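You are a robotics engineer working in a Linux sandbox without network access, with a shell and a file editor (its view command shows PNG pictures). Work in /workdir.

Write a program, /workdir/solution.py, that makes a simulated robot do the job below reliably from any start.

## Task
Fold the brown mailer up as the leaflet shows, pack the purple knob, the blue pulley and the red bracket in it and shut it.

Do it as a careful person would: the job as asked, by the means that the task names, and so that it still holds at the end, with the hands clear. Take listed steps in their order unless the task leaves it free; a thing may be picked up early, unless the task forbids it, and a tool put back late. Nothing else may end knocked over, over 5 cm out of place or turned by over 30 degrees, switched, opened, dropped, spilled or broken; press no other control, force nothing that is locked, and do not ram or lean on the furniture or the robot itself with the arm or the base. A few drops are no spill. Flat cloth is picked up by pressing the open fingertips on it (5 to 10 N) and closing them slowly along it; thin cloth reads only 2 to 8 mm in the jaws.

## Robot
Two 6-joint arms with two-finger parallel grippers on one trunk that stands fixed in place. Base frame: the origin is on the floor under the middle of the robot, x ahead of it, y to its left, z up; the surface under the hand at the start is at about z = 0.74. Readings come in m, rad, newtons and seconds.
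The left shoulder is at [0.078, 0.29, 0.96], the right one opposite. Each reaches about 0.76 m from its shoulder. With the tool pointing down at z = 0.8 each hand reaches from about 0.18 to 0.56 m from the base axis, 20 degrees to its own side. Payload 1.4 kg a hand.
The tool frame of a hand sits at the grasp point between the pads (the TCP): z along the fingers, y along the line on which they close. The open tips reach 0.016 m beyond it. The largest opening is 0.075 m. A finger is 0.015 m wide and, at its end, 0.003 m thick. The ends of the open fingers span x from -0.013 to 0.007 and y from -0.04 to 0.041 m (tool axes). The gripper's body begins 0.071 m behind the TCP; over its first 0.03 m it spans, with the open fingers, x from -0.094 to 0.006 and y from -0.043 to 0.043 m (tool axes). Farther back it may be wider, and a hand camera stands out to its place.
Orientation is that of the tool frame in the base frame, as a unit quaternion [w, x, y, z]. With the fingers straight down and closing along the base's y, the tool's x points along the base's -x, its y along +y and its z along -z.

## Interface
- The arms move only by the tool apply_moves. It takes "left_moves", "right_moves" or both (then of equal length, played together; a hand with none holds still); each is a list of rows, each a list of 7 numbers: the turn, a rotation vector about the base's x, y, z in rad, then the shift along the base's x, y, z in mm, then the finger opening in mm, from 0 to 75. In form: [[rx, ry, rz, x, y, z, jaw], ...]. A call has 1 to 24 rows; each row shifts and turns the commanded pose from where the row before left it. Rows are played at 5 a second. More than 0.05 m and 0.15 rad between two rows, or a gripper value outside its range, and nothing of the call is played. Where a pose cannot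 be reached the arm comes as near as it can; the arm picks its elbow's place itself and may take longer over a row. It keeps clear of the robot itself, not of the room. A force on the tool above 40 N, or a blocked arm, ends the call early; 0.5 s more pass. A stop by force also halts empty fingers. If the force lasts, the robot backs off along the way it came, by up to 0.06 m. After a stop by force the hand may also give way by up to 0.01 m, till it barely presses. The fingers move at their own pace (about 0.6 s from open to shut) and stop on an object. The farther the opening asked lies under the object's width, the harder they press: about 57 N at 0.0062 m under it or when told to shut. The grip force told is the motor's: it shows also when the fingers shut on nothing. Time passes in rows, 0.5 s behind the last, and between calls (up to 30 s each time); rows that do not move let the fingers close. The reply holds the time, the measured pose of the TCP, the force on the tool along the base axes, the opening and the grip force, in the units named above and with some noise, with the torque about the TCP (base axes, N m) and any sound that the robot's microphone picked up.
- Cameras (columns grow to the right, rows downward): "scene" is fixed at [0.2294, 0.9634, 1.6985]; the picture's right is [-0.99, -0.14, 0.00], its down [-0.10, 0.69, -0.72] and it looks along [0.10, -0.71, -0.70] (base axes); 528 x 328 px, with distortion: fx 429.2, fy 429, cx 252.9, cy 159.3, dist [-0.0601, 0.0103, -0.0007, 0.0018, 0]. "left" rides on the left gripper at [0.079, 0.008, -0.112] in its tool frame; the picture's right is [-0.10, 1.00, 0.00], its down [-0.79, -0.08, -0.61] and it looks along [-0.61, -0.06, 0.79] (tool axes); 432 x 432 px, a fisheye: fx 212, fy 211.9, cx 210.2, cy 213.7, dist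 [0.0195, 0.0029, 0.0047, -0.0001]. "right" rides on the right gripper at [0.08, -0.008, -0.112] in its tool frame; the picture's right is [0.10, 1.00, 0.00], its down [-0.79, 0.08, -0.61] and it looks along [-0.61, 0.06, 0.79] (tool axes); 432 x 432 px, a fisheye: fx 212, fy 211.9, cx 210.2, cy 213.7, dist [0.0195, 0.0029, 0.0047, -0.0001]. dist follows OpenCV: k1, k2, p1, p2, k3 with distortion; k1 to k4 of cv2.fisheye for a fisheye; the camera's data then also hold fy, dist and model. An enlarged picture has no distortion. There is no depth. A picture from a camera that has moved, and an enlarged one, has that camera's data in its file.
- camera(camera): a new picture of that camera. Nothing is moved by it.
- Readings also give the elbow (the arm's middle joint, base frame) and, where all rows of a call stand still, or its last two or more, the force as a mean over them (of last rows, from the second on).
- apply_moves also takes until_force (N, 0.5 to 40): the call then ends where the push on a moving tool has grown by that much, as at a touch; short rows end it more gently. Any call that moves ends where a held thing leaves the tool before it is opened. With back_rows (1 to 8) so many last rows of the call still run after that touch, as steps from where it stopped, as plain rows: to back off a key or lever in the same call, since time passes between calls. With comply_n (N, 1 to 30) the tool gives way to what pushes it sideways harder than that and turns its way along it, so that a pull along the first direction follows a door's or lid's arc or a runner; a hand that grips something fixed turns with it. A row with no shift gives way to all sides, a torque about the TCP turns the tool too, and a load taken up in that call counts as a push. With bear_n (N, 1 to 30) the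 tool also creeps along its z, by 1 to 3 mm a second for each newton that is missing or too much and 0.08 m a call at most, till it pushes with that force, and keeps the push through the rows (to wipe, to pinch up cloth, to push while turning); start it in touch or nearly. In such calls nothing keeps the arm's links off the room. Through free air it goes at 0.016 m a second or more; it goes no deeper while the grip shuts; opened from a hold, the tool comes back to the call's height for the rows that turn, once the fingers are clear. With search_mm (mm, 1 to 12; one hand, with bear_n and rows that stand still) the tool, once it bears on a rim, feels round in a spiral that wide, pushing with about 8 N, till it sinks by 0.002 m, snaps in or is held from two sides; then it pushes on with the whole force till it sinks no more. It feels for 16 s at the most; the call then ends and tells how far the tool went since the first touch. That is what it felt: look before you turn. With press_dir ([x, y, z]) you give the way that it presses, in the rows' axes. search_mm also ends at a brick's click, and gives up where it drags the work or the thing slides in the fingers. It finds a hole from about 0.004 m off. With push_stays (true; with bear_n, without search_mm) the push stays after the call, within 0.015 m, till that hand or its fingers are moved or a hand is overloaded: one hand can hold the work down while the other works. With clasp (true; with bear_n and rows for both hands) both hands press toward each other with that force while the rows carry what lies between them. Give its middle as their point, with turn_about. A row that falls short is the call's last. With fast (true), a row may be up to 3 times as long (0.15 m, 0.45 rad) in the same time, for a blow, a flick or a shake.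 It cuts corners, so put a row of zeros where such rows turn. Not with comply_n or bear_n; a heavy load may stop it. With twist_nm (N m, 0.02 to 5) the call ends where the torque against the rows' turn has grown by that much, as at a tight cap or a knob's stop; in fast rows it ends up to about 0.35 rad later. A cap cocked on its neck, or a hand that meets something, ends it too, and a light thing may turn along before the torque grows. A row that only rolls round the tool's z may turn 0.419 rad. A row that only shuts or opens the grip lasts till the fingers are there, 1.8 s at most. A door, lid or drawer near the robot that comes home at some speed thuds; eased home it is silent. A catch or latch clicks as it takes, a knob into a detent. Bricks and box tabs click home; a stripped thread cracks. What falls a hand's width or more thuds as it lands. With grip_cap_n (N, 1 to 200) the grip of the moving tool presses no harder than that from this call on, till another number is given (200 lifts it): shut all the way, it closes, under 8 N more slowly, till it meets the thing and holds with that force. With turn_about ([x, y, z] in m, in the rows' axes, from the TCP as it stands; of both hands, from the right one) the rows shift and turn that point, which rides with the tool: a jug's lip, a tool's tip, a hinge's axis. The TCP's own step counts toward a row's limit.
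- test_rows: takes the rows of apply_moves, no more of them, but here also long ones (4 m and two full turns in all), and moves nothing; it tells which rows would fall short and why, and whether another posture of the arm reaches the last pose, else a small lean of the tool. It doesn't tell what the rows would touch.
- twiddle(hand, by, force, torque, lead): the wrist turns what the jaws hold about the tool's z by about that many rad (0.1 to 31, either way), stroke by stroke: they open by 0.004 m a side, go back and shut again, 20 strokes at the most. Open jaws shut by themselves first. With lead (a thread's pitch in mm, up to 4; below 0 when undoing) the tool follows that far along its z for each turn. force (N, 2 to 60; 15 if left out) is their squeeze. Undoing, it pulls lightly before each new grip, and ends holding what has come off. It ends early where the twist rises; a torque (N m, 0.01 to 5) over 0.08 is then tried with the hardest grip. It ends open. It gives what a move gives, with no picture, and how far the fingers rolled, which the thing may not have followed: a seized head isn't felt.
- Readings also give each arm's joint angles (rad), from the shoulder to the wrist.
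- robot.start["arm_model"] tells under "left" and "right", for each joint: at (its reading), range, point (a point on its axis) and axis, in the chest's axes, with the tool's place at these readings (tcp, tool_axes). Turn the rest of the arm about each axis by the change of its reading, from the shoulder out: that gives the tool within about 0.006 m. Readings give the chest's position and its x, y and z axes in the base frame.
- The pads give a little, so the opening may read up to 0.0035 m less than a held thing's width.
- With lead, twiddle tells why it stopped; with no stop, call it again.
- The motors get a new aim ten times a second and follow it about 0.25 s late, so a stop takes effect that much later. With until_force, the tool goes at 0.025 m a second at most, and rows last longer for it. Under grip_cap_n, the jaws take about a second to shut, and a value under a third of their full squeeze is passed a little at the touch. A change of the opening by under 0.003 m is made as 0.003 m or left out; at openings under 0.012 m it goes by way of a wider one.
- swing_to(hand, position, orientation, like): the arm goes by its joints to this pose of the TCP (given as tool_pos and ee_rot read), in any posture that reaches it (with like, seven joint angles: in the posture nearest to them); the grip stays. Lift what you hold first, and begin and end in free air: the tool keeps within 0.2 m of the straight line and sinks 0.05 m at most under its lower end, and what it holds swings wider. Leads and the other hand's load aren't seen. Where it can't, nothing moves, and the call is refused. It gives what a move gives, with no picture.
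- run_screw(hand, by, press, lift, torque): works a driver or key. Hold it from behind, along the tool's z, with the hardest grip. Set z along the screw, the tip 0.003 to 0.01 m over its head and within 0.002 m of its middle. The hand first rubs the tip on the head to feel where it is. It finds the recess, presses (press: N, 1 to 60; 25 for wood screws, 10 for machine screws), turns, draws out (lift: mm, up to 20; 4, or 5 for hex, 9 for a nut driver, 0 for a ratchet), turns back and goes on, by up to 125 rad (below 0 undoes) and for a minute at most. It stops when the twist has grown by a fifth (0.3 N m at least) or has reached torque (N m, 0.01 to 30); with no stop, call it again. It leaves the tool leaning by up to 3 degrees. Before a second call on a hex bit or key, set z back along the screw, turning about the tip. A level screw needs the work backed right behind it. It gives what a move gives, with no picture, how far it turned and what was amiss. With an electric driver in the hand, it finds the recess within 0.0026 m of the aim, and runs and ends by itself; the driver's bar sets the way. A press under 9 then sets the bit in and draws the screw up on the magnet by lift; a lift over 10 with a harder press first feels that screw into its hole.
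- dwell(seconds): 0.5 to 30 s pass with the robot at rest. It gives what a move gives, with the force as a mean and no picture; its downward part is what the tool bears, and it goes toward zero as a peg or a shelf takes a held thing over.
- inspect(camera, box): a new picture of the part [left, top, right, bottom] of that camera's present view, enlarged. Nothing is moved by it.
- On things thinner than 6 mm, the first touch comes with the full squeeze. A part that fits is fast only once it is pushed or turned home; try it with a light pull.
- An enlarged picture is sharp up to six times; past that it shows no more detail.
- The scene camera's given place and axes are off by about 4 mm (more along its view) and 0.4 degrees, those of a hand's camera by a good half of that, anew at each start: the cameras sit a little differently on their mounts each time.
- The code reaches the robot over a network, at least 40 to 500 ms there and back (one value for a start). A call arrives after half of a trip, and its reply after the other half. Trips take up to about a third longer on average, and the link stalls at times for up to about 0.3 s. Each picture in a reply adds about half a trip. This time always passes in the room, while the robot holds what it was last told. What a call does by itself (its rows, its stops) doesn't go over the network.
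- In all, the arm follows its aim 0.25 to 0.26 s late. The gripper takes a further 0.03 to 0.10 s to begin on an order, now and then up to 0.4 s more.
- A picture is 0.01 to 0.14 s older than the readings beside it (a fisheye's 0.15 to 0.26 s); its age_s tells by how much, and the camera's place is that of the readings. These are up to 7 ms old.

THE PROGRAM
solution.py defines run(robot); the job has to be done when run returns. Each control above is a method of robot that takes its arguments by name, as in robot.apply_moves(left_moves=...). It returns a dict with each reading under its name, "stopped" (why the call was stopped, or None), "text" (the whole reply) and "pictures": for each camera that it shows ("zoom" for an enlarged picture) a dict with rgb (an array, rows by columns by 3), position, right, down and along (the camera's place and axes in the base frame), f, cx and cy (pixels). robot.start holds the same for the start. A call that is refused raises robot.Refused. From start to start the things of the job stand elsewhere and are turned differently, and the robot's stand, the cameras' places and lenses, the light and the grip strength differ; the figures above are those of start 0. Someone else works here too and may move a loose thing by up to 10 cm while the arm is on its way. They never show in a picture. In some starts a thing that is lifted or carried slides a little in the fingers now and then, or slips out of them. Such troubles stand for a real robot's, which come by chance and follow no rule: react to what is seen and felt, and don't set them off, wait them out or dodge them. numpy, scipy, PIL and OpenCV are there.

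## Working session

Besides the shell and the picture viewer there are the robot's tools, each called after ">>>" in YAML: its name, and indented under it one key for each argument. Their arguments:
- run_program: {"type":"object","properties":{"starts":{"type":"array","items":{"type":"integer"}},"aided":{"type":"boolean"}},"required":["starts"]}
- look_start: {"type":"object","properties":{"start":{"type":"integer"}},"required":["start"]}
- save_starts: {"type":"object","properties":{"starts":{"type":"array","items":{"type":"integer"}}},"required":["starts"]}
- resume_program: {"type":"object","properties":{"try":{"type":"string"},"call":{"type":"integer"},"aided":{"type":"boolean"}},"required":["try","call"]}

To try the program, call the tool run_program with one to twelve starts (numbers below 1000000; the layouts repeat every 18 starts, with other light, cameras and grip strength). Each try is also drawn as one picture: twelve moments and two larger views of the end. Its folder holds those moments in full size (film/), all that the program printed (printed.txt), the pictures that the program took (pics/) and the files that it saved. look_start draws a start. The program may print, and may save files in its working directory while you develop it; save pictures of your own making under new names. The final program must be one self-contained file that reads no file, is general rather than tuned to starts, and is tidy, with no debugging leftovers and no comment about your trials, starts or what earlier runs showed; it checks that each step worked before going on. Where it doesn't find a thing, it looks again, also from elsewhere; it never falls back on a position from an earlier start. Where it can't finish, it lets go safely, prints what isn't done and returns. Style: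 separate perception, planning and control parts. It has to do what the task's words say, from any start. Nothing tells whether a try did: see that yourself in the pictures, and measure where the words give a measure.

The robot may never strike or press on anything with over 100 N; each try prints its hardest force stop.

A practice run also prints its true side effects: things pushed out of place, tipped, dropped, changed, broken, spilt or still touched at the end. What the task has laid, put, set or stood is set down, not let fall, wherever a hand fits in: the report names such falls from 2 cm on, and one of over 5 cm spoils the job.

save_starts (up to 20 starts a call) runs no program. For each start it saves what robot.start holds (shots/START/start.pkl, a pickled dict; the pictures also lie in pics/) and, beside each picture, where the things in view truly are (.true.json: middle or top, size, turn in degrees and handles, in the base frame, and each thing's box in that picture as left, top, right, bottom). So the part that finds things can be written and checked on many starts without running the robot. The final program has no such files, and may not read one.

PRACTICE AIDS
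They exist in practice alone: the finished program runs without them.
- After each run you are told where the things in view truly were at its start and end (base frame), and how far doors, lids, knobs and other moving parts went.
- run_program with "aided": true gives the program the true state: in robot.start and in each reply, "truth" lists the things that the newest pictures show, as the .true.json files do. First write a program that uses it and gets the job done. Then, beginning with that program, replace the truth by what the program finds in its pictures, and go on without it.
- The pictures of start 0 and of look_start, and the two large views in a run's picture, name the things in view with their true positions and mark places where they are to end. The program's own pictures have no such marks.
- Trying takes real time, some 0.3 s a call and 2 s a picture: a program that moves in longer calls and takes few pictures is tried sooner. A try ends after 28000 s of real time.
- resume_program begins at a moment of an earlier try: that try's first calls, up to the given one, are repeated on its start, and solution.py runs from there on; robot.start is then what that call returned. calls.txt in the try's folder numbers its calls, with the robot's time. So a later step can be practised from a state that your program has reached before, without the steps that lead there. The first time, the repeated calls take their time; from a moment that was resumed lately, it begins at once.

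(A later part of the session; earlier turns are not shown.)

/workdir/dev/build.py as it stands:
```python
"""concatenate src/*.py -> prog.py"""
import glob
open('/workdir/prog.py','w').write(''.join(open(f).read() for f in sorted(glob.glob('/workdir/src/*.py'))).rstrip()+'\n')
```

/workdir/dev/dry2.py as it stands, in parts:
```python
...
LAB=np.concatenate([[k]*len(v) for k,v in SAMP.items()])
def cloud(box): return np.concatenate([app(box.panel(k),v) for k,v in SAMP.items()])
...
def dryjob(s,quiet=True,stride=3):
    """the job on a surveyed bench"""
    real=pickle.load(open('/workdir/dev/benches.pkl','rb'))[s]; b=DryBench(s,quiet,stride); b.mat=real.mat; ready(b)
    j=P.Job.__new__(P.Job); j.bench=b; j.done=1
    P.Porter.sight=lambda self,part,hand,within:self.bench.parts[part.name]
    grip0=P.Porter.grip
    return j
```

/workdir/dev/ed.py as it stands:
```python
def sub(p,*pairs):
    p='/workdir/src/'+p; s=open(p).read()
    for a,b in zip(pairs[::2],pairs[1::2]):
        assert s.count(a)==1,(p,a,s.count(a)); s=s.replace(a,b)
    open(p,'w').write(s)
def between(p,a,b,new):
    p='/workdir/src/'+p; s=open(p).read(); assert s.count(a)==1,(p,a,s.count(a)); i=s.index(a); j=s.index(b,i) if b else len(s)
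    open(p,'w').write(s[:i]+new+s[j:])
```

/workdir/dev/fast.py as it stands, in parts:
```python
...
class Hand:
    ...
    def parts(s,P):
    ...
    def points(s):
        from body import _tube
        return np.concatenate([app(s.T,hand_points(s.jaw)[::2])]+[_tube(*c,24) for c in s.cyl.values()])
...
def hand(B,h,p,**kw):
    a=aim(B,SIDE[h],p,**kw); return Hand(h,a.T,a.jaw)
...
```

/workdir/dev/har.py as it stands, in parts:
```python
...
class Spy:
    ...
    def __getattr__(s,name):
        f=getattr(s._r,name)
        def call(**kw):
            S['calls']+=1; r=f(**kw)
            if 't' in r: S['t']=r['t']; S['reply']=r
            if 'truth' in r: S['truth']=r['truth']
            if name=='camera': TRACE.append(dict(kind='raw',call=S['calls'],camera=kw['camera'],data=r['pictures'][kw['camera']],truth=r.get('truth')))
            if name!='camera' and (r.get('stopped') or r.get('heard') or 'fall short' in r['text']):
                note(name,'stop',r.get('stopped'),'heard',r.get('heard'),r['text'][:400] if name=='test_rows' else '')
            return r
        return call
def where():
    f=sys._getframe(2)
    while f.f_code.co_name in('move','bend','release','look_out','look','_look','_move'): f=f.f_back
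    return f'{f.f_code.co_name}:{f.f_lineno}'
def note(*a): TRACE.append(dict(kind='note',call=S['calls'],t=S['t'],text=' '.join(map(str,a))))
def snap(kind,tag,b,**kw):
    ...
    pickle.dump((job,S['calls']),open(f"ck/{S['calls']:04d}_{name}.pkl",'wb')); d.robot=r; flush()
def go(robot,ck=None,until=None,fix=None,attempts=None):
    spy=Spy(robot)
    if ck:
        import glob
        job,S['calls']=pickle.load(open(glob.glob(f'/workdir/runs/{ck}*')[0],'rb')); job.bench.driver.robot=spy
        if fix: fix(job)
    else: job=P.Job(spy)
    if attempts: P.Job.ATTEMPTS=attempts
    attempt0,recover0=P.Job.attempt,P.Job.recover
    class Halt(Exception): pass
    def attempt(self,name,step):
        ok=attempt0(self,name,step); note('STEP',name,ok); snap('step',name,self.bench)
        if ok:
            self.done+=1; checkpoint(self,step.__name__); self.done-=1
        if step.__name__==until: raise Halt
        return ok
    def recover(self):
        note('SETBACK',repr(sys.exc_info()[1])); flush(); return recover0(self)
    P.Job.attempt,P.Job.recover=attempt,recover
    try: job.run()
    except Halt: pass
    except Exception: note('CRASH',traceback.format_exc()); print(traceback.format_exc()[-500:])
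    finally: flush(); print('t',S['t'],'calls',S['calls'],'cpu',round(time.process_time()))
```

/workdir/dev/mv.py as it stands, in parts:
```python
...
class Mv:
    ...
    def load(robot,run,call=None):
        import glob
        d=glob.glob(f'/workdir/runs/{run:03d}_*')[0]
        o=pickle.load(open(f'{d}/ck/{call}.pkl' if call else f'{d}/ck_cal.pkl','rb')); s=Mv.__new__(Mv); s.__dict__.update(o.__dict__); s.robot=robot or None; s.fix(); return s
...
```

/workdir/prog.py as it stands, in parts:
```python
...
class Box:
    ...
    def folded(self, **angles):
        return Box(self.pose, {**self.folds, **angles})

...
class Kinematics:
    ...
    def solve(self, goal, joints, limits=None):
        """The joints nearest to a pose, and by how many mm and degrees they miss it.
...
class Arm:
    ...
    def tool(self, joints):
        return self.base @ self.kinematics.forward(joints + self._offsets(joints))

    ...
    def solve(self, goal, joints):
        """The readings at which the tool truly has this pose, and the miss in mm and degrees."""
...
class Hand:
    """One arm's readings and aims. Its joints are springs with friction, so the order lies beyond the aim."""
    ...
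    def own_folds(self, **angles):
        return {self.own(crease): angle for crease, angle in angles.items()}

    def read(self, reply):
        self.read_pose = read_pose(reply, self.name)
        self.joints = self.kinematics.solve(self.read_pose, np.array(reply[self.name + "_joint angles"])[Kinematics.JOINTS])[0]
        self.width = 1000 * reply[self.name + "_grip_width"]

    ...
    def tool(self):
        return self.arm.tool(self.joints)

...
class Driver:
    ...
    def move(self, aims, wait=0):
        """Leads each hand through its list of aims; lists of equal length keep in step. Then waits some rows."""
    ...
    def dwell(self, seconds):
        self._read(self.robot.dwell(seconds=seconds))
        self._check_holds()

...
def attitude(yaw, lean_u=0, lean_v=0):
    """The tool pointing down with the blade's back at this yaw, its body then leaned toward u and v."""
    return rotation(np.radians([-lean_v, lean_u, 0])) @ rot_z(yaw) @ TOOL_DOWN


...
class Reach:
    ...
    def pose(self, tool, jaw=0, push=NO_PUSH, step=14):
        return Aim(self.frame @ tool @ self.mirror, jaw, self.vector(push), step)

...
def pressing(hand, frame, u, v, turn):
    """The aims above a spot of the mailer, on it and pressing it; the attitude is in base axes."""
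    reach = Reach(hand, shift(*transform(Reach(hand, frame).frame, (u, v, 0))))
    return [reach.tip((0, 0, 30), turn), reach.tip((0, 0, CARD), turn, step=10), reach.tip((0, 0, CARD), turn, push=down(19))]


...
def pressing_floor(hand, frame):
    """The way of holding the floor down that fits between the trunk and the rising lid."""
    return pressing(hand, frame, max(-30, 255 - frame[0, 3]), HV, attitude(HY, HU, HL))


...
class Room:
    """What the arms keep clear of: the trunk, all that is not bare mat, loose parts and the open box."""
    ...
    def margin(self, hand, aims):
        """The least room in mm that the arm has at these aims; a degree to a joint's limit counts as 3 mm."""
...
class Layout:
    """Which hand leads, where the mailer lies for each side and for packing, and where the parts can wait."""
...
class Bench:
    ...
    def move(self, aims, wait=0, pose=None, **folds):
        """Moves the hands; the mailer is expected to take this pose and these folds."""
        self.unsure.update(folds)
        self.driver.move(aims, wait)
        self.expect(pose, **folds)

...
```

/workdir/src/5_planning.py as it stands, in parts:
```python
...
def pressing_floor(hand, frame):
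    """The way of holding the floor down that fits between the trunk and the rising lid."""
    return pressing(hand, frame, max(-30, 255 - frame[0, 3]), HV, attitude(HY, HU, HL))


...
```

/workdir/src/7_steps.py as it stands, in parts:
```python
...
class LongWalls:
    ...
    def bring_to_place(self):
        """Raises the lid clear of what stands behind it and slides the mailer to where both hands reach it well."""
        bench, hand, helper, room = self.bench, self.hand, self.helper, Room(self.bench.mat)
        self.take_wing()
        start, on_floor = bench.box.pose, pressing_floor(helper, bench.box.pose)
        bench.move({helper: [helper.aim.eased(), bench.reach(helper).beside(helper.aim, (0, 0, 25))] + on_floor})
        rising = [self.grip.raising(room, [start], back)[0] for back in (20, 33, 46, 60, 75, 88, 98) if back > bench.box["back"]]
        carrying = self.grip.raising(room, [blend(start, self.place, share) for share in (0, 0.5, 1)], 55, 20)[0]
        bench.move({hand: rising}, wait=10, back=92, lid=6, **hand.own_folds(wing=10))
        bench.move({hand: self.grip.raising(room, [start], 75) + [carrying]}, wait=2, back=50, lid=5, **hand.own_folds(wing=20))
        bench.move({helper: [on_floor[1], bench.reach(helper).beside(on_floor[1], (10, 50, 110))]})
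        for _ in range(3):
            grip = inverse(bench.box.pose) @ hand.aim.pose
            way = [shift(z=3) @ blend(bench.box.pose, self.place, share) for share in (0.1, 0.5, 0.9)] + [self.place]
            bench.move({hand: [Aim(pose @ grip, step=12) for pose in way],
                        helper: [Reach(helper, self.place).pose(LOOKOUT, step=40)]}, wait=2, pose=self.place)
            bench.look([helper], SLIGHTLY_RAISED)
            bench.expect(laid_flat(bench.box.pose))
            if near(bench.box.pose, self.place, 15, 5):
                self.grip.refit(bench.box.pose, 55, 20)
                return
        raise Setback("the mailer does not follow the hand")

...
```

```bash
cd /workdir && cat dev/dry2.py dev/dryall.py dev/pt.py; cat src/3_perception.py
```

```text
"""kinematic dry run of prog.py's steps with clearances"""
import sys,os,pickle,importlib,numpy as np,cv2
sys.path[:0]=['/workdir','/workdir/dev']
import prog as P, fast, tru
from geo import app,inv
ROOM={0:(0,0),1:(0,-100),2:(50,-150),3:(100,-50),4:(0,-50),5:(50,-150),6:(50,0),7:(0,-100),8:(0,-50),9:(50,0),10:(0,50),11:(0,-100),12:(0,-50),13:(100,-50),14:(50,0),16:(0,0),17:(50,-100)}
def room(s): return P.shift(*ROOM[s]) if s in ROOM else P.make_pose(P.rot_z(45),(0,0,0))@P.shift(50,-50)
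SAMP={k:fast._samples(v.outline) for k,v in P.PANELS.items()}
LAB=np.concatenate([[k]*len(v) for k,v in SAMP.items()])
def cloud(box): return np.concatenate([app(box.panel(k),v) for k,v in SAMP.items()])
def allowed(tag,h):
    f=tag.split(':')[0]; a=['floor']; own=lambda *k:[h.own(x) for x in k]
    if h.hold: a+={'wing':own('wing'),'front wall':['front'],'side wall':own('inner','outer','top'),'lid':['lid']+own('wing')}.get(h.hold.thing,[])
    if f in('pry_wing','pinch_raised_wing'): a+=own('wing')+['lid']
    if f in('fork_front','fold_front','take_front_wall'): a+=['front']+own('wing')
    if f in('get_under_flap','roll','lock','take_side_wall','fold_first','slide_by_wall'): a+=own('inner','outer','top')
    if f in('hold_lid','bend_wing','nudge_back','bend_flaps'): a+=own('wing')+['lid']
    if f in('bend_tuck','shut'): a+=['lid','tuck']
    return a
class Robot:
    def __init__(s,start): s.start=pickle.load(open(f'/workdir/shots/{start}/start.pkl','rb'))
class DryDriver(P.Driver):
    def move(s,aims,wait=0):
        s.paths=paths=s._paths(aims,wait); s.orders={}
        for h,path in paths.items():
            s.orders[h]=o=h.orders(path); h.aim,(h.order,h.aim_joints,h.travel)=path[-1],o[-1]; h.joints=h.aim_joints; h.width=max(h.aim.jaw,40 if h.hold and h.hold.thing in s.partnames else 8.4)
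        s.rows+=len(path)+5; s.clicks+=1
    rows=0; partnames=[p.name for p in P.PARTS]
    def dwell(s,t): s.rows+=5*t
class DryBench(P.Bench):
    def __init__(s,start,quiet=False,stride=2):
        super().__init__(Robot(start)); s.driver=DryDriver(s.driver.robot); s.hands=s.driver.hands; s.start=start; s.quiet=quiet; s.stride=stride
        t=tru.start_truth(start); s.box=P.Box(tru.flat_box(P,t['brown mailer'])); s.pics=0; s.low=[]; s.worst={}; s.tag=''; s.frames=[]; s.lines=[]
        for p in P.PARTS: q=t[p.name]; s.parts[p.name]=P.on_table(1000*q['centre'][0],1000*q['centre'][1],q['yaw']+135)
    def look(s,hands,spread=P.ON_TABLE): s.pics+=len(hands); return []
    def confirm_hold(s,hand,thing,widths): hand.hold=P.Hold(thing,0,None); hand.width=40 if thing in s.parts else hand.width
    def move(s,aims,wait=0,pose=None,**folds):
        f=sys._getframe(1)
        while f.f_code.co_name in('move','bend','release','look_out'): f=f.f_back
        tag=f'{f.f_code.co_name}:{f.f_lineno}'; before=s.box; super().move(aims,wait,pose,**folds); after=s.box
        if s.stride is None: return
        paths,orders=s.driver.paths,s.driver.orders; n=len(next(iter(paths.values()))); m={}; R=inv(room(s.start))
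        for i in sorted(set(range(0,n-wait,s.stride))|{n-1}):
            w=min(1,(i+1)/(n-wait)); box=P.Box(P.blend(before.pose,after.pose,w),{k:before[k]+w*(after[k]-before[k]) for k in after.folds})
            Q=cloud(box); HS=[]; rep={}
            for h in s.hands:
                q,jaw=(orders[h][i][1],paths[h][i].jaw) if h in paths else (h.aim_joints,h.aim.jaw); T=h.arm.tool(q); jaw=max(jaw,40) if h.hold and h.hold.thing in s.parts else jaw; H=fast.Hand(h.name,T,jaw); H.pts=pts=H.points(); HS.append(H); c=h.name[0]
                if h not in paths and pose is None and not folds: continue
                rep[c+'.joint']=H.margin()
                if h in paths: rep[c+'.lean']=6-np.degrees(np.linalg.norm(P.turn_between(T,paths[h][i].pose)))-(0 if rep[c+'.joint']<4 else -9)
                for k,d in H.parts(Q).items():
                    if k in('f+','f-'): d=np.where(np.isin(LAB,allowed(tag,h)),99,d)
                    j=d.argmin(); rep[f'{c}.{k}/{LAB[j]}']=d[j]-1.4+(10 if k in('f+','f-') else 0)
                Z=app(inv(T),pts)[:,2]; rep[c+'.tbl']=pts[Z<-25,2].min()-740
                rep[c+'.plat']=np.hypot(np.maximum(pts[:,0]-160,0),np.maximum(pts[:,2]-850,0)).min()-25
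                r=app(R,pts); rep[c+'.driver']=fast.sd_cyl(r,(490,440,740),(490,440,875),18).min(); rep[c+'.gear']=fast.sd_box(r,(335,450),(-480,-278),(740,823)).min()
                for nm,M in s.parts.items():
                    if not(h.hold and h.hold.thing==nm) and tag.split(':')[0] not in('grip','set_down','put_aside'): rep[c+'.'+nm[0]+'part']=np.maximum(np.linalg.norm(pts[:,:2]-M[:2,3],axis=1)-26,pts[:,2]-760).min()
                s.low.append((tag,h.name,box.pose,pts[pts[:,2]<740+140]))
            for k,d in HS[0].parts(HS[1].pts).items(): rep['hh.'+k]=d.min()-4
            s.low.append((tag,'card',box.pose,Q[Q[:,2]<740+30]))
            r=app(R,Q); rep['card.gear']=fast.sd_box(r,(335,450),(-480,-278),(740,823)).min(); rep['card.plat']=np.hypot(np.maximum(Q[:,0]-160,0),np.maximum(787-Q[:,2],0)).min()
            for k,v in rep.items():
                if v<m.get(k,(1e9,))[0]: m[k]=(v,i)
            if tag in os.environ.get('V','').split(',') and i==n-1: s.render(tag,box,HS)
        best={}
        for k,(v,i) in sorted(m.items(),key=lambda t:t[1][0]):
            g=k[:2]+k.split('/')[-1] if '/' in k else k[:2] if k[:2]=='hh' else k
            if v<(12 if k[:2]=='hh' else 3.5 if 'joint' in k else 3 if 'lean' in k else 7) and g not in best:
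                best[g]=f'{k}:{v:.0f}@{i}'; kk=(tag,g)
                if v<s.worst.get(kk,(1e9,))[0]: s.worst[kk]=(v,k)
        if best:
            s.lines.append(f'{tag} n{n} '+' '.join(best.values()))
            if not s.quiet: print(s.lines[-1])
    def render(s,tag,box,HS,views=((180,5),(270,5),(180,89)),size=400):
        ims=[]; I=inv(P.laid_flat(box.pose))
        for az,el in views:
            V=np.array([[0,1,0],[0,0,-1],[-1,0,0]])@P.rot_y(el)@P.rot_z(-az); im=np.full((size,size,3),255,np.uint8); sc=size/640
            pr=lambda X:(app(I,X)-[0,0,130 if el<45 else 0])@V.T*sc+[size/2,size/2,0]
            Qs=[pr(L) for L in P.OUTLINE.polygons(box)]
            for Q in Qs: cv2.fillPoly(im,[np.int32(Q[:,:2])],(170,205,230))
            for Q in Qs: cv2.polylines(im,[np.int32(Q[:,:2])],True,(30,60,110),1)
            for H in HS:
                for p in pr(H.pts): cv2.circle(im,(int(p[0]),int(p[1])),0,(0,0,200) if H.h=='left' else (200,0,0),1)
            cv2.putText(im,tag,(4,16),0,0.5,(0,0,0),1); ims.append(im)
        s.frames.append(np.hstack(ims)); cv2.imwrite('/workdir/view/a.png',np.vstack(s.frames))
def ready(b):
    x,y=b.box.pose[:2,3]; c=P.on_table(max(330,x+30),np.clip(y,-60,100)); st=b.stride; b.stride=None
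    b.move({h:[P.Reach(h,c).pose(P.make_pose(P.TOOL_DOWN,(0,170,210)),75,step=40)] for h in b.hands}); b.stride=st

def dryjob(s,quiet=True,stride=3):
    """the job on a surveyed bench"""
    real=pickle.load(open('/workdir/dev/benches.pkl','rb'))[s]; b=DryBench(s,quiet,stride); b.mat=real.mat; ready(b)
    j=P.Job.__new__(P.Job); j.bench=b; j.done=1
    P.Porter.sight=lambda self,part,hand,within:self.bench.parts[part.name]
    grip0=P.Porter.grip
    return j
import sys; sys.path.insert(0,'/workdir/dev')
from dry2 import *
import dry2
from multiprocessing import Pool
def one(s):
    j=dryjob(s); b=j.bench; err=''
    for name,step in j.steps()[1:int(os.environ.get('N',99))]:
        try: step()
        except P.Setback as e: err=f'{name}: {e}'; break
    return s,err,{(tag,k):v for (tag,g),(v,k) in b.worst.items()},b.driver.rows/5
if __name__=='__main__':
    S=list(map(int,sys.argv[1:])) or [0,1,2,3,6,9,10,12,14,16,17]; W={}
    for s,err,w,t in Pool(2).map(one,S):
        if err: print(s,err)
        for (tag,k),v in w.items():
            if v<float(os.environ.get('T',0)): W.setdefault((tag,k[2:] if k[1]=='.' else k),[]).append(f'{s}{k[0] if k[1]=="." else ""}:{v:.0f}')
    for (tag,k),v in sorted(W.items(),key=lambda t:int(t[0][0].split(':')[1])): print(tag,k,*v[:6],len(v) if len(v)>6 else '')
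    print('t',t)
"""print a trace: pt.py RUN START [from_call] [to_call] [creases,comma]"""
import sys,numpy as np
sys.path.insert(0,'/workdir/dev')
import an,tru; P=an.P
SHORT={'front':'F','back':'B','lid':'L','tuck':'T','wing':'w','wing_r':'wR','outer':'o','outer_r':'oR','top':'t','top_r':'tR','inner':'i','inner_r':'iR','front_ear':'fe','front_ear_r':'feR','back_ear':'be','back_ear_r':'beR'}
def truths(d,tr=None):
    """yield (entry, merged truth, true box)"""
    merged={}
    for e in (tr or an.trace(d)):
        tb=None
        if e.get('truth'):
            fresh={t['name']:t for t in e['truth']}; merged={**merged,**fresh}
            if e['kind']!='raw' and 'brown mailer' in merged:
                try: tb=tru.true_box(P,merged,fresh)
                except Exception as x: tb=None
        yield e,merged,tb
def show(d,a=0,b=9999,only=None):
    last={}
    for e,m,tb in truths(d):
        if not a<=e['call']<=b: continue
        if e['kind']=='note': print('   #',e['call'],e['text'][:230]); continue
        if e['kind']=='raw': continue
        bel=P.Box(*e['box']); s=f"{e['call']} {e['t']:.0f}s {'LOOK ' if e['kind']=='look' else ''}{e['tag']}"
        if tb is not None:
            s+=f" T({tb.pose[0,3]:.0f},{tb.pose[1,3]:.0f},{P.heading(tb.pose):.0f}) d[{tru.fmt(tru.diff(P,tb,bel))}]"
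            for k in SHORT:
                v=tb[k]
                if (only and SHORT[k] in only) or abs(v-last.get(k,0))>2.5 or (e['kind']=='look' and abs(v-bel[k])>5):
                    s+=f" {SHORT[k]}{v:.0f}"+(f"/{bel[k]:.0f}" if abs(v-bel[k])>3 else ''); last[k]=v
        if e['kind']=='look' and e['fit']: s+=f" fit {e['fit'][0]} {e['fit'][1]:.2f}"
        if e['kind']=='move':
            for n,h in e['hands'].items():
                if n in e['moved'] or h['hold']:
                    er=P.transform(h['tool'],[0,0,16])-P.transform(h['aim'],[0,0,16]); rot=np.degrees(np.linalg.norm(P.turn_between(h['tool'],h['aim'])))
                    s+=f" |{n[0].upper()} e{tru.fmt(bel.pose[:3,:3].T@er)} r{rot:.0f} w{h['width']:.1f}"
        print(s)
if __name__=='__main__':
    A=sys.argv; show(an.rundir(A[1],A[2]),int(A[3]) if len(A)>3 else 0,int(A[4]) if len(A)>4 else 9999,A[5].split(',') if len(A)>5 else None)
# ======================================================================================
# Perception
# ======================================================================================

CARD_COLOUR = np.array([1.22, 1.0, 0.73])


def ramp(values, zero, one):
    return np.clip((values - zero) / (one - zero), 0, 1)


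def given_pose(data):
    """A camera's pose as the picture's data state it."""
    axes = np.stack([data["right"], data["down"], data["along"]], 1)
    return make_pose(nearest_rotation(axes), 1000 * np.array(data["position"]))


def balanced(rgb):
    """Takes the camera's colour cast out, by the card that is in view; glare stays as it is."""
    hue, saturation, value = cv2.split(cv2.cvtColor(rgb, cv2.COLOR_RGB2HSV))
    card = rgb[(np.abs(hue - 33) < 10) & (saturation > 0.2) & (value > 90) & (value < 245)]
    if len(card) < 1500:
        return rgb
    gains = np.clip(CARD_COLOUR / np.median(card / card[:, 1:2], 0), 0.88, 1.13)
    return np.float32(rgb * (1 + (gains - 1) * ramp(value, 252, 235)[..., None]))


class Picture:
    """One camera picture with its lens, its pose and what its colours show."""

    def __init__(self, data, pose=None):
        self.pose = given_pose(data) if pose is None else pose
        self.focal = np.array([data["f"], data["fy"]])
        self.centre = np.array([data["cx"], data["cy"]])
        self.distortion = np.array(data["dist"], float)
        self.fisheye = data["model"] == "fisheye"
        self.rgb = balanced(cv2.GaussianBlur(data["rgb"].astype(np.float32), (0, 0), 0.7))
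        hue, self.saturation, self.value = cv2.split(cv2.cvtColor(self.rgb, cv2.COLOR_RGB2HSV))
        self.hue = hue / 2
        glaring_card = self.coloured(10, 33, 0.13) * ramp(self.value, 240, 252)
        self.card = np.maximum(self.coloured(7, 26, 0.24) * ramp(self.value, 28, 40), glaring_card)
        self.mat = self.coloured(38, 92, 0.14) * ramp(self.value, 18, 28)
        pale = ramp(self.saturation, 0.22, 0.17) * ramp(self.value, 115, 135) * (1 - glaring_card)
        self.background = np.maximum(self.mat, pale)
        self.evidence = cv2.resize(self.card - self.background, None, fx=0.25, fy=0.25, interpolation=cv2.INTER_AREA)

    def coloured(self, low, high, saturation):
        away = np.abs((self.hue - (low + high) / 2 + 90) % 180 - 90) - (high - low) / 2
        return ramp(away, 2, -2) * ramp(self.saturation, saturation - 0.03, saturation + 0.03)

    def _pixels(self, seen):
        k = self.distortion
        if self.fisheye:
            radius = np.maximum(np.hypot(seen[..., 0], seen[..., 1]), 1e-9)
            angle = np.arctan2(radius, seen[..., 2])
            square = np.minimum(angle, 1.5) ** 2
            bent = angle * (1 + square * (k[0] + square * (k[1] + square * (k[2] + square * k[3]))))
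            return seen[..., :2] * (bent / radius)[..., None] * self.focal + self.centre
        x, y = np.moveaxis(seen[..., :2] / np.maximum(seen[..., 2:], 1e-6), -1, 0)
        square = x * x + y * y
        gain = 1 + square * (k[0] + square * (k[1] + square * k[4]))
        bent = [x * gain + 2 * k[2] * x * y + k[3] * (square + 2 * x * x),
                y * gain + 2 * k[3] * x * y + k[2] * (square + 2 * y * y)]
        return np.stack(bent, -1) * self.focal + self.centre

    def project(self, points):
        return self._pixels(transform(inverse(self.pose), points))

    def on_plane(self, pixel, height):
        """The point at this height that a pixel shows, or None if the pixel looks above it."""
        plain = guess = (np.asarray(pixel, float) - self.centre) / self.focal
        for _ in range(6):
            angle = max(np.linalg.norm(guess), 1e-9)
            ray = np.r_[guess * np.sin(angle) / angle, np.cos(angle)] if self.fisheye else np.r_[guess, 1]
            guess = guess + plain - (self._pixels(ray) - self.centre) / self.focal
        ray = self.pose[:3, :3] @ ray
        return self.pose[:3, 3] + ray * (height - self.pose[2, 3]) / ray[2] if ray[2] < -0.1 else None

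    @staticmethod
    def sample(image, pixels):
        return cv2.remap(image, pixels.astype(np.float32), None, cv2.INTER_LINEAR, borderMode=cv2.BORDER_CONSTANT)

    def cover(self, loops, scale=1.0):
        """The mask of the pixels that these polygons cover."""
        mask = np.zeros([int(round(size * scale)) for size in self.hue.shape], np.uint8)
        pixels = np.clip((self.project(np.concatenate(loops)) + 0.5) * scale - 0.5, -2000, 2000)
        for polygon in np.split(np.int32(pixels * 8), np.cumsum([len(loop) for loop in loops])[:-1]):
            cv2.fillPoly(mask, [polygon], 1, shift=3)
        return mask

    def blobs(self, part):
        """The convex hulls of the patches that have a part's colour."""
        mask = np.uint8(self.coloured(*part.hues, 0.3) * ramp(self.value, 28, 40) > 0.5)
        mask = cv2.erode(mask, cv2.getStructuringElement(cv2.MORPH_CROSS, (3, 3)))
        contours, _ = cv2.findContours(mask, cv2.RETR_EXTERNAL, cv2.CHAIN_APPROX_SIMPLE)
        hulls = [cv2.convexHull(contour).reshape(-1, 2).astype(np.float32) for contour in contours]
        return [hull for hull in hulls if cv2.contourArea(hull) > 15]


class Outline:
    """Points along the edges of the mailer's panels, for matching it with pictures."""

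    def __init__(self, spacing=7, loop_spacing=30):
        points, normals, owners, self.loops = [], [], [], {}
        for index, (name, panel) in enumerate(PANELS.items()):
            loop = []
            for start, end in zip(panel.outline, np.roll(panel.outline, -1, 0)):
                length, along = np.linalg.norm(end - start), unit(end - start)
                loop += list(np.linspace(start, end, int(length / loop_spacing) + 2)[:-1])
                count = int(round((length - 3) / spacing)) if length > 8 else 0
                for distance in 1.5 + (length - 3) * (np.arange(count) + 0.5) / max(count, 1):
                    points.append([*(start + along * distance), CARD / 2])
                    normals.append([along[1], -along[0], 0])
                    owners.append(index)
            self.loops[name] = np.c_[loop, np.full(len(loop), CARD / 2)]
        self.points, self.normals, self.owners = np.array(points), np.array(normals), np.array(owners)

    def polygons(self, box):
        return [transform(box.panel(name), loop) for name, loop in self.loops.items()]

    def edges(self, box):
        """The points, their outward directions and their panels' normals in the base frame."""
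        frames = np.array([box.panel(name) for name in PANELS])[self.owners]
        turned = [np.einsum("nij,nj->ni", frames[:, :3, :3], local) for local in (self.points, self.normals)]
        return turned[0] + frames[:, :3, 3], turned[1], frames[:, :3, 2]


OUTLINE = Outline()

# Spreads of a box's pose: shifts along, then turns about the base's x, y and z.
ON_TABLE = (12, 12, 1, 0.6, 0.6, 5)
SLIGHTLY_RAISED = (15, 15, 5, 3, 4, 6)
IN_THE_AIR = (20, 20, 15, 8, 8, 8)
UNCALIBRATED = (80, 80, 60, 10, 10, 15)

Sighting = namedtuple("Sighting", "box hits agreement")


def match_edges(picture, box, reach):
    """Looks across the box's silhouette for the border between card and background.

    Returns the points' indices, their places, the pixels found, the directions of search and
    for how many other points the picture plainly shows no border.
    """
    points, outward, faces = OUTLINE.edges(box)
    pixels = picture.project(points)
    along = unit(picture.project(points + np.cross(faces, outward)) - pixels)
    across = np.stack([along[:, 1], -along[:, 0]], 1)
    across *= np.sign(np.sum(across * (picture.project(points + outward) - pixels), 1))[:, None]
    outer_face = np.sign(np.sum(across * (picture.project(points + faces) - pixels), 1))
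    points = points + faces * outer_face[:, None] * CARD / 2
    pixels = picture.project(points)

    def strip(image, offsets, chosen=slice(None)):
        return picture.sample(image, pixels[chosen, None] + across[chosen, None] * offsets[None, :, None])

    in_view = np.all((pixels > 4) & (pixels < np.array(picture.hue.shape[::-1]) - 5), 1)
    rim = np.flatnonzero(in_view & ~strip(picture.cover(OUTLINE.polygons(box)), np.array([2.5, 4.5, 7])).any(1))
    if not len(rim):
        return rim, points[rim], pixels[rim], across[rim], 0
    margin = 16
    offsets = np.arange(-2 * reach - margin, 2 * reach + margin + 1) / 2
    card, background, rgb = (strip(image, offsets, rim) for image in (picture.card, picture.background, picture.rgb))

    def window(profile, first, last):
        return np.stack([profile[:, margin + k:profile.shape[1] - margin + k] for k in range(first, last + 1)])

    contrast = np.linalg.norm(window(rgb, 2, 2)[0] - window(rgb, -2, -2)[0], axis=-1)
    inside = (window(card, -16, -3).max(0) > 0.6) & (window(background, -9, -4).mean(0) < 0.35)
    outside = window(background, 4, 9).mean(0) > 0.55
    offsets = offsets[margin:-margin]
    merit = contrast * inside * outside * np.exp(-0.5 * (offsets / reach) ** 2)
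    best, rows = np.clip(merit.argmax(1), 1, len(offsets) - 2), np.arange(len(rim))
    before, peak, after = (contrast[rows, best + k] for k in (-1, 0, 1))
    offset = offsets[best] + 0.5 * np.clip(0.5 * (before - after) / np.minimum(before - 2 * peak + after, -1e-6), -1, 1)
    hit = merit[rows, best] > 6
    plain = np.maximum(card.mean(1), background.mean(1)) > 0.85
    chosen = rim[hit]
    return chosen, points[chosen], pixels[chosen] + across[chosen] * offset[hit, None], across[chosen], np.sum(plain & ~hit)


def fit_box(pictures, guess, pose_spread=ON_TABLE, fold_spreads=None, reaches=(24, 16, 11, 7, 5, 3, 3)):
    """Fits the box's pose and the named creases to its silhouettes, starting from a guess."""
    fold_spreads = fold_spreads or {}
    spreads = np.r_[pose_spread, list(fold_spreads.values())]
    moves = {crease: np.array([crease in lineage(name) for name in PANELS]) for crease in fold_spreads}
    change, box, hits, misses = np.zeros(len(spreads)), guess, 0, 0
    for reach in reaches:
        rows, errors, misses = [np.zeros((0, len(spreads)))], [np.zeros(0)], 0
        for picture in pictures:
            chosen, points, found, across, missed = match_edges(picture, box, reach)
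            pixels = picture.project(points)
            slope = np.stack([np.sum(across * (picture.project(points + step) - pixels), 1) for step in np.eye(3)], 1)
            columns = [slope, np.radians(np.cross(points - box.pose[:3, 3], slope))]
            for crease, moved in moves.items():
                frame, panel = box.panel(crease), PANELS[crease]
                swing = np.cross(frame[:3, :3] @ panel.axis, points - transform(frame, panel.hinge))
                columns.append(np.radians(np.sum(swing * slope, 1) * moved[OUTLINE.owners[chosen]])[:, None])
            rows.append(np.hstack(columns))
            errors.append(np.sum(across * (found - pixels), 1))
            misses += missed
        rows, errors, step = np.vstack(rows), np.concatenate(errors), np.zeros(len(spreads))
        noise = 1.5 + 0.5 * reach
        for round_ in range(4):
            weights = 1 / (1 + ((errors - rows @ step) / ((0.25 if round_ else 1) * reach)) ** 2) / noise ** 2
            step = np.linalg.solve(rows.T @ (rows * weights[:, None]) + np.diag(spreads ** -2.0),
                                   rows.T @ (weights * errors) - change / spreads ** 2)
        change = change + step
        pose = make_pose(rotation(np.radians(step[3:6])) @ box.pose[:3, :3], box.pose[:3, 3] + step[:3])
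        box = Box(pose, {**box.folds, **{crease: box[crease] + angle for crease, angle in zip(moves, step[6:])}})
        hits = np.sum(np.abs(errors - rows @ step) < 2)
        misses += len(errors) - hits
    return Sighting(box, int(hits), hits / max(hits + misses, 1))


def card_score(pictures, polygons):
    """How much more card than background these polygons cover, in blocks of 4 by 4 pixels."""
    return sum(float(np.sum(picture.evidence * picture.cover(polygons, 0.25))) for picture in pictures)


def search_box(pictures, guess, spans, steps):
    """Tries a grid of shifts and turns on the table; returns the box that covers the most card."""
    polygons = OUTLINE.polygons(guess)
    grids = [np.arange(-(span // step), span // step + 1) * step for span, step in zip(spans, steps)]
    motions = [shift(x, y) @ turn_about(guess.pose[:3, 3], (0, 0, 1), yaw) for x, y, yaw in itertools.product(*grids)]
    best = max(motions, key=lambda motion: card_score(pictures, [transform(motion, loop) for loop in polygons]))
    return guess.placed(best @ guess.pose)


def convincing(sighting, hits=45):
    return sighting.hits >= hits and sighting.agreement >= 0.62


def refit_box(pictures, guess, pose_spread, fold_spreads):
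    """Fits the box from several starts round a guess, and after a wide search if none convinces."""
    def best(starts):
        return max((fit_box(pictures, start, pose_spread, fold_spreads) for start in starts),
                   key=lambda sighting: sighting.hits * sighting.agreement)

    steps = [sign * spread * axis for spread, axis in zip(pose_spread, np.eye(3)) if spread > 5 for sign in (1, -1)]
    starts = [guess] + [guess.placed(shift(*step) @ guess.pose) for step in steps]
    starts += [guess.folded(**{crease: guess[crease] + sign * spread})
               for crease, spread in fold_spreads.items() if spread > 5 for sign in (1, -1)]
    sighting = best(starts)
    if not convincing(sighting):
        sighting = best([sighting.box, search_box(pictures, guess, (120, 120, 30), (20, 20, 10))])
    return sighting


def scan_fold(pictures, box, crease, angles):
    """The card score of each of these angles of one crease."""
    return np.array([card_score(pictures, OUTLINE.polygons(box.folded(**{crease: angle}))) for angle in angles])


def part_overlap(picture, blobs, part, pose):
    """How well a part at this pose matches a patch of its colour, from 0 to 1."""
    model = cv2.convexHull(picture.project(transform(pose, part.hull)).astype(np.float32)).reshape(-1, 2)
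    area = cv2.contourArea(model)
    shared = [(cv2.intersectConvexConvex(model, blob)[0], cv2.contourArea(blob)) for blob in blobs]
    return max([common / (area + own - common) for common, own in shared if 0 < common <= area * 1.01], default=0.0)


def find_part(pictures, part, near=None, within=1e9):
    """The pose of a part that lies at table height and its best match in one picture; or None, 0."""
    views = [(picture, picture.blobs(part)) for picture in pictures]
    yaws = (0,) if part.grip_yaws is None else range(0, 360, 40)

    def overlaps(guess):
        return np.array([part_overlap(picture, blobs, part, on_table(*guess)) for picture, blobs in views])

    def cost(guess):
        return -np.sum(overlaps(guess) ** 2)

    places = [picture.on_plane(blob.mean(0), TABLE + PART_HEIGHT / 2) for picture, blobs in views for blob in blobs]
    places = [place[:2] for place in places if place is not None and 120 < place[0] < 720 and abs(place[1]) < 720]
    places = [place for place in places if near is None or np.linalg.norm(place - near[:2]) < within]
    if not places:
        return None, 0.0
    place = min(places, key=lambda spot: cost((*spot, 0)))
    fits = []
    for yaw in yaws:
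        first = np.r_[place, yaw]
        simplex = np.vstack([first, first + np.diag([6, 6, 15])])
        fits.append(minimize(cost, first, method="Nelder-Mead", options={"initial_simplex": simplex, "xatol": 0.3, "fatol": 1e-3}))
    best = min(fits, key=lambda fit: fit.fun).x
    return on_table(*best), overlaps(best).max()


class TableMap:
    """A marked area of the table."""

    CELL = 10.0
    ORIGIN = np.array([100.0, -800.0])
    CELLS = ORIGIN + CELL * np.stack(np.meshgrid(np.arange(75), np.arange(161), indexing="ij"), -1)

    def __init__(self):
        self.marked = np.zeros(self.CELLS.shape[:2], bool)

    def mark_bare_mat(self, picture):
        points = np.concatenate([self.CELLS, np.full((*self.marked.shape, 1), TABLE)], -1)
        steep = unit(picture.pose[:3, 3] - points)[..., 2] > 0.3
        self.marked |= steep & (picture.sample(picture.mat, picture.project(points)) > 0.7)

    def mark_hull(self, points, grow=0):
        cells = np.int32(np.round((np.asarray(points)[:, :2] - self.ORIGIN) / self.CELL))
        mask = cv2.fillConvexPoly(np.zeros(self.marked.shape, np.uint8), cv2.convexHull(cells[:, ::-1].copy()), 1)
        self.marked |= cv2.dilate(mask, np.ones((2 * grow + 1, 2 * grow + 1), np.uint8)) > 0

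    def depth(self, points):
        """How far each point lies inside the marked area; negative outside it."""
        area = cv2.morphologyEx(np.uint8(self.marked), cv2.MORPH_CLOSE, np.ones((3, 3), np.uint8))
        distance = cv2.distanceTransform(area, cv2.DIST_L2, 5) - cv2.distanceTransform(1 - area, cv2.DIST_L2, 5)
        index = np.round((np.asarray(points)[..., :2] - self.ORIGIN) / self.CELL).astype(int)
        index = np.clip(index, 0, np.array(area.shape) - 1)
        return self.CELL * (distance - np.sign(distance) / 2)[index[..., 0], index[..., 1]]
```

```bash
cd /workdir && cat > /tmp/hs.py <<'EOF'
import sys; sys.path.insert(0,'/workdir/dev')
from dry2 import *
import itertools
from multiprocessing import Pool
P.HV,P.HY,P.HU,P.HL=0,-90,-5,35
S=[0,1,2,3,6,9,10,12,14,16,17]; J={}
for s in S:
    j=dryjob(s); b=j.bench; L=P.Layout(b.hands,b.mat,b.box.pose)
    Q=np.vstack([cloud(b.box.folded(back=bk,lid=ld))[np.isin(LAB,['back','lid','tuck','wing','wing_r','back_ear','back_ear_r'])] for bk,ld in ((80,6),(88,6),(96,8))])
    J[s]=(b,L.follower,L.leader,Q,P.Room(b.mat))
def one(a):
    P.HV,P.HY,P.HU,P.HL=a; out=[]
    for s in S:
        b,h,l,Q,room=J[s]; aims=P.pressing_floor(h,b.box.pose); q=h.arm.solve(aims[1].pose,np.radians([20,20,90,40,90,0]))[0]; T=h.arm.tool(q)
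        H=fast.Hand(h.name,T,0); pts=H.points()
        c=min(d.min() for d in H.parts(Q).values())
        plat=np.hypot(np.maximum(pts[:,0]-160,0),np.maximum(pts[:,2]-850,0)).min()-25
        out.append((c,plat,H.margin()*3))
    out=np.array(out); return out.min(),a,out.min(0).round(),[S[i] for i in out.argmin(0)],out[:,0].round()
if __name__=='__main__':
    print({s:J[s][1].name for s in S})
    print(one((0,-90,-5,35)))
    R=Pool(2).map(one,list(itertools.product((0,20,40,60),(-100,-90,-75,-60),(-15,-8,0),(35,42,50))))
    for r in sorted(R,key=lambda r:-r[0])[:14]: print(r)
EOF
time python3 /tmp/hs.py
```

```text
{0: 'right', 1: 'left', 2: 'left', 3: 'left', 6: 'left', 9: 'right', 10: 'left', 12: 'right', 14: 'left', 16: 'right', 17: 'right'}
(np.float64(-26.248424343412296), (0, -90, -5, 35), array([-26.,  15.,  44.]), [10, 10, 10], array([-15.,   1.,   3.,   1.,  -9., -11., -26.,  17.,  -8.,  -4., -11.]))
(np.float64(-4.222169623938214), (0, -90, -15, 35), array([-0., -4., 14.]), [10, 10, 10], array([14., 30., 34., 29., 19., 19., -0., 37., 21., 29., 16.]))
(np.float64(-4.392437548477574), (0, -90, -15, 50), array([-2., -4.,  9.]), [0, 10, 10], array([-2., 45., 51., 45., 21.,  2., -1., 48., 31., 12., 22.]))
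(np.float64(-4.728789500869286), (0, -90, -15, 42), array([-0., -5.,  9.]), [10, 10, 10], array([ 5., 37., 42., 37., 20., 10., -0., 44., 26., 21., 17.]))
(np.float64(-7.897256989762049), (60, -100, 0, 50), array([-3., -8.,  8.]), [0, 0, 10], array([-3., 24., 30., 20.,  1., -1.,  7., 41., 10.,  5.,  3.]))
(np.float64(-8.022857173226168), (60, -90, 0, 50), array([-8.,  4., 24.]), [0, 0, 10], array([-8., 21., 24., 17.,  0., -3.,  9., 32., 10., -1.,  3.]))
(np.float64(-8.521814295589984), (0, -75, -15, 35), array([-9., -8., 21.]), [10, 10, 10], array([ 2., 20., 23., 19.,  7.,  7., -9., 26., 11., 17.,  4.]))
(np.float64(-8.699500692989378), (20, -90, -15, 35), array([-2., -9., 11.]), [10, 0, 10], array([13., 29., 33., 29., 17., 18., -2., 35., 20., 29., 14.]))
(np.float64(-8.722587648153706), (20, -75, -15, 50), array([-8., -9., 20.]), [10, 0, 10], array([-7., 33., 35., 35., 16., -5., -8., 40., 28.,  2., 19.]))
(np.float64(-9.04083043127585), (20, -90, -15, 42), array([ 2., -9.,  9.]), [10, 0, 10], array([ 5., 36., 40., 36., 18.,  9.,  2., 42., 25., 20., 19.]))
(np.float64(-9.130060989675233), (40, -90, -8, 50), array([-9., -3., 40.]), [10, 0, 6], array([-4., 34., 38., 33., 16., -1., -9., 41., 15.,  1.,  8.]))
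(np.float64(-9.133919586053722), (0, -75, -15, 42), array([-9., -5., 16.]), [10, 10, 10], array([-5., 26., 30., 26.,  7., -2., -9., 32., 14.,  8.,  6.]))
(np.float64(-9.15166063463505), (40, -75, -8, 50), array([-9., -5., 48.]), [10, 0, 6], array([-7., 20., 22., 22., 10., -6., -9., 30.,  9., -5.,  5.]))
(np.float64(-9.416857343041636), (20, -90, -15, 50), array([ 0., -9., 12.]), [10, 0, 10], array([ 2., 46., 50., 48., 25.,  5.,  0., 50., 36., 14., 28.]))
(np.float64(-9.665521537915742), (20, -100, -8, 42), array([ -9., -10.,  27.]), [10, 0, 10], array([-9., 20., 25., 24.,  3., -5., -9., 42., 13.,  4.,  6.]))
real	0m4.766s
user	0m7.771s
sys	0m0.124s
```

```bash
cd /workdir && python3 - <<'EOF'
import re
s=open('/tmp/hs.py').read()
s=s.replace("((80,6),(88,6),(96,8))","((80,6),(88,6))").replace("P.HV,P.HY,P.HU,P.HL=a; out=[]","P.HV,P.HY,P.HU,P.HL,X=a; out=[]").replace("aims=P.pressing_floor(h,b.box.pose);","aims=P.pressing(h,b.box.pose,max(-30,X-b.box.pose[0,3]),P.HV,P.attitude(*a[1:4]));")
s=s.replace("print(one((0,-90,-5,35)))","print(one((0,-90,-5,35,255)))").replace("(0,20,40,60),(-100,-90,-75,-60),(-15,-8,0),(35,42,50)","(0,20,40),(-100,-90,-75),(-18,-12,-6),(30,35,42),(255,262,270)").replace("out.append((c,plat,H.margin()*3))","out.append((c,plat-5,H.margin()*3))")
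open('/tmp/hs.py','w').write(s)
EOF
python3 /tmp/hs.py | cut -c1-200 | head -12
```

```text
{0: 'right', 1: 'left', 2: 'left', 3: 'left', 6: 'left', 9: 'right', 10: 'left', 12: 'right', 14: 'left', 16: 'right', 17: 'right'}
(np.float64(-0.46598946383471684), (0, -90, -5, 35, 255), array([-0., 10., 44.]), [10, 10, 10], array([12., 32., 36., 31., 18., 19., -0., 41., 22., 24., 15.]))
(np.float64(7.9384589090279345), (0, -90, -12, 30, 270), array([ 8., 12., 37.]), [10, 10, 10], array([11., 52., 54., 48., 45., 32.,  8., 45., 44., 23., 39.]))
(np.float64(6.45949100402934), (0, -90, -12, 35, 270), array([ 6., 12., 33.]), [10, 10, 10], array([ 7., 56., 57., 53., 44., 29.,  6., 49., 45., 19., 39.]))
(np.float64(5.964025756789098), (20, -90, -12, 30, 270), array([ 6.,  6., 34.]), [10, 0, 10], array([19., 51., 53., 47., 43., 35.,  6., 44., 42., 27., 37.]))
(np.float64(4.432204890143737), (0, -90, -6, 30, 255), array([ 4.,  8., 46.]), [10, 10, 10], array([16., 32., 34., 29., 22., 22.,  4., 38., 22., 28., 18.]))
(np.float64(4.103638872752859), (20, -90, -12, 35, 270), array([ 4.,  6., 31.]), [10, 0, 10], array([ 9., 55., 57., 52., 42., 29.,  4., 47., 44., 20., 38.]))
(np.float64(3.663583970975033), (0, -90, -12, 30, 262), array([16.,  4., 32.]), [10, 10, 10], array([18., 52., 54., 48., 45., 32., 16., 45., 44., 31., 39.]))
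(np.float64(3.5779054767904768), (0, -90, -12, 35, 262), array([15.,  4., 27.]), [0, 10, 10], array([15., 56., 57., 53., 44., 29., 15., 49., 45., 27., 39.]))
(np.float64(3.367162709080664), (20, -90, -12, 42, 270), array([ 3.,  6., 29.]), [10, 0, 10], array([ 6., 61., 62., 59., 41., 25.,  3., 57., 47., 17., 39.]))
(np.float64(3.310745611817538), (0, -90, -12, 42, 262), array([10.,  3., 23.]), [0, 10, 10], array([10., 63., 62., 60., 44., 24., 11., 57., 48., 23., 40.]))
(np.float64(2.451735808344665), (20, -90, -6, 30, 255), array([ 2.,  3., 42.]), [10, 0, 10], array([20., 31., 33., 29., 21., 26.,  2., 37., 22., 30., 17.]))
```

```bash
cd /workdir && python3 - <<'EOF'
import sys; sys.path.insert(0,'dev')
from ed import *
sub('src/5_planning.py',"max(-30, 255 - frame[0, 3]), HV, attitude(HY, HU, HL))","max(-30, 268 - frame[0, 3]), 0, attitude(-90, -12, 30))")
sub('src/7_steps.py',"for back in (20, 33, 46, 60, 75, 88, 98) if","for back in (20, 33, 46, 60, 75, 92) if",
"bench.move({hand: rising}, wait=10, back=92, lid=6, **hand.own_folds(wing=10))\n","bench.move({hand: rising}, back=86, lid=6, **hand.own_folds(wing=10))\n        bench.driver.dwell(8)\n")
s=open('dev/har.py').read()
s=s.replace("""        f=getattr(s._r,name)
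        def call(**kw):
            S['calls']+=1; r=f(**kw)
""","""        f=getattr(s._r,name)
        def call(**kw):
            S['calls']+=1; n=S['calls']
            if n<=S.get('upto',0):
                name0,kw0,r=pickle.load(open(f"{S['from']}/rec/{n:04d}.pkl",'rb'))
                assert name0==name,(n,name0,name)
                for k in kw:
                    if k.endswith('_moves') and name=='apply_moves' and (np.shape(kw[k])!=np.shape(kw0.get(k)) or np.abs(np.subtract(kw[k],kw0[k])).max()>0.3): print('replay differs at',n,where())
                kw=kw0
                if isinstance(r,str): raise s.Refused(r)
            else:
                try: r=f(**kw)
                except s.Refused as e: record(n,name,kw,str(e)); note(name,'REFUSED',e); raise
            record(n,name,kw,r)
""")
s=s.replace("def where():","""def record(n,name,kw,r):
    os.makedirs('rec',exist_ok=True)
    pickle.dump((name,kw,r if name=='camera' or isinstance(r,str) else {k:v for k,v in r.items() if k!='pictures'}),open(f'rec/{n:04d}.pkl','wb'))
def where():""")
s=s.replace("def go(robot,ck=None,until=None,fix=None,attempts=None):","def go(robot,ck=None,until=None,fix=None,attempts=None,at=None):\n    \"\"\"at=(RUN,START,CALL): replay from the last checkpoint before CALL with recorded replies, then go on live\"\"\"")
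s=s.replace("""    if ck:
        import glob
""","""    import glob,shutil
    if at:
        d=glob.glob(f'/workdir/runs/{at[0]:03d}_*start{at[1]}')[0]; S['from']=d; S['upto']=at[2]
        c=max(x for x in glob.glob(d+'/ck/*.pkl') if int(os.path.basename(x)[:4])<=at[2]); ck=c[len('/workdir/runs/'):]
        os.makedirs('ck',exist_ok=True); shutil.copy(c,'ck/')
    if ck:
""")
open('dev/har.py','w').write(s)
EOF
python3 dev/build.py; ls runs | tail -12; time python3 dev/dryall.py
```

```text
062_start0
062_start1
062_start12
062_start13
062_start17
062_start6
063_start0
063_start10
063_start12
063_start13
063_start17
063_start9Traceback (most recent call last):
  File "<stdin>", line 3, in <module>
  File "/workdir/dev/ed.py", line 2, in sub
    p='/workdir/src/'+p; s=open(p).read()
                           ~~~~^^^
FileNotFoundError: [Errno 2] No such file or directory: '/workdir/src/src/5_planning.py'
multiprocessing.pool.RemoteTraceback: 
"""
Traceback (most recent call last):
  File "/workdir/dev/dryall.py", line 8, in one
    try: step()
         ~~~~^^
  File "/workdir/prog.py", line 2011, in make_room
    self.layout = Layout(bench.hands, bench.mat, bench.box.pose)
                  ~~~~~~^^^^^^^^^^^^^^^^^^^^^^^^^^^^^^^^^^^^^^^^
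  File "/workdir/prog.py", line 1220, in __init__
    self.leader, self.follower = max(itertools.permutations(hands), key=lambda pair: self.lead_margin(*pair, start))
                                 ~~~^^^^^^^^^^^^^^^^^^^^^^^^^^^^^^^^^^^^^^^^^^^^^^^^^^^^^^^^^^^^^^^^^^^^^^^^^^^^^^^^
  File "/workdir/prog.py", line 1220, in <lambda>
    self.leader, self.follower = max(itertools.permutations(hands), key=lambda pair: self.lead_margin(*pair, start))
                                                                                     ~~~~~~~~~~~~~~~~^^^^^^^^^^^^^^
  File "/workdir/prog.py", line 1241, in lead_margin
    room.margin(helper, pressing_lid(helper, start)[:1] + pressing_floor(helper, start)[:2]) + 10)
                                                          ~~~~~~~~~~~~~~^^^^^^^^^^^^^^^
  File "/workdir/prog.py", line 1120, in pressing_floor
    return pressing(hand, frame, max(-30, 255 - frame[0, 3]), HV, attitude(HY, HU, HL))
                                                              ^^
NameError: name 'HV' is not defined
"""

The above exception was the direct cause of the following exception:

Traceback (most recent call last):
  File "/workdir/dev/dryall.py", line 13, in <module>
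    for s,err,w,t in Pool(2).map(one,S):
                     ~~~~~~~~~~~^^^^^^^
NameError: name 'HV' is not defined

real	0m0.546s
user	0m0.763s
sys	0m0.072s
```

```bash
cd /workdir && cat dev/ed.py && python3 - <<'EOF'
import sys; sys.path.insert(0,'dev')
from ed import *
sub('5_planning.py',"max(-30, 255 - frame[0, 3]), HV, attitude(HY, HU, HL))","max(-30, 268 - frame[0, 3]), 0, attitude(-90, -12, 30))")
sub('7_steps.py',"for back in (20, 33, 46, 60, 75, 88, 98) if","for back in (20, 33, 46, 60, 75, 92) if",
"bench.move({hand: rising}, wait=10, back=92, lid=6, **hand.own_folds(wing=10))\n","bench.move({hand: rising}, back=86, lid=6, **hand.own_folds(wing=10))\n        bench.driver.dwell(8)\n")
s=open('dev/har.py').read()
s=s.replace("""        f=getattr(s._r,name)
        def call(**kw):
            S['calls']+=1; r=f(**kw)
""","""        f=getattr(s._r,name)
        def call(**kw):
            S['calls']+=1; n=S['calls']
            if n<=S.get('upto',0):
                name0,kw0,r=pickle.load(open(f"{S['from']}/rec/{n:04d}.pkl",'rb'))
                assert name0==name,(n,name0,name)
                for k in kw:
                    if k.endswith('_moves') and name=='apply_moves' and (np.shape(kw[k])!=np.shape(kw0.get(k)) or np.abs(np.subtract(kw[k],kw0[k])).max()>0.3): print('replay differs at',n,where())
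                kw=kw0
                if isinstance(r,str): record(n,name,kw,r); raise s.Refused(r)
            else:
                try: r=f(**kw)
                except s.Refused as e: record(n,name,kw,str(e)); note(name,'REFUSED',e); raise
            record(n,name,kw,r)
""")
s=s.replace("def where():","""def record(n,name,kw,r):
    os.makedirs('rec',exist_ok=True)
    pickle.dump((name,kw,r if name=='camera' or isinstance(r,str) else {k:v for k,v in r.items() if k!='pictures'}),open(f'rec/{n:04d}.pkl','wb'))
def where():""")
s=s.replace("def go(robot,ck=None,until=None,fix=None,attempts=None):","def go(robot,ck=None,until=None,fix=None,attempts=None,at=None):\n    \"\"\"at=(RUN,START,CALL): replay from the last checkpoint before CALL with recorded replies, then go on live\"\"\"")
s=s.replace("""    if ck:
        import glob
""","""    import glob,shutil
    if at:
        d=glob.glob(f'/workdir/runs/{at[0]:03d}_*start{at[1]}')[0]; S['from']=d; S['upto']=at[2]
        c=max(x for x in glob.glob(d+'/ck/*.pkl') if int(os.path.basename(x)[:4])<=at[2]); ck=c[len('/workdir/runs/'):]
        os.makedirs('ck',exist_ok=True); shutil.copy(c,'ck/')
    if ck:
""")
open('dev/har.py','w').write(s)
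EOF
python3 dev/build.py; time python3 dev/dryall.py; df -h /workdir | tail -1; du -sh runs
```

```text
def sub(p,*pairs):
    p='/workdir/src/'+p; s=open(p).read()
    for a,b in zip(pairs[::2],pairs[1::2]):
        assert s.count(a)==1,(p,a,s.count(a)); s=s.replace(a,b)
    open(p,'w').write(s)
def between(p,a,b,new):
    p='/workdir/src/'+p; s=open(p).read(); assert s.count(a)==1,(p,a,s.count(a)); i=s.index(a); j=s.index(b,i) if b else len(s)
    open(p,'w').write(s[:i]+new+s[j:])
fold_first:1730 gear 10r:-2 
grip:1825 plat 16r:-4 
t 567.6
/dev/vda        252G  3.8G   78G   5% /
2.3G	runs
real	0m49.131s
user	1m32.750s
sys	0m0.060s
```

```bash
cd /workdir && cat solution.py
```

```text
import sys; sys.path.insert(0,'/workdir/dev')
import har
def run(robot): har.go(robot,attempts=2)
```

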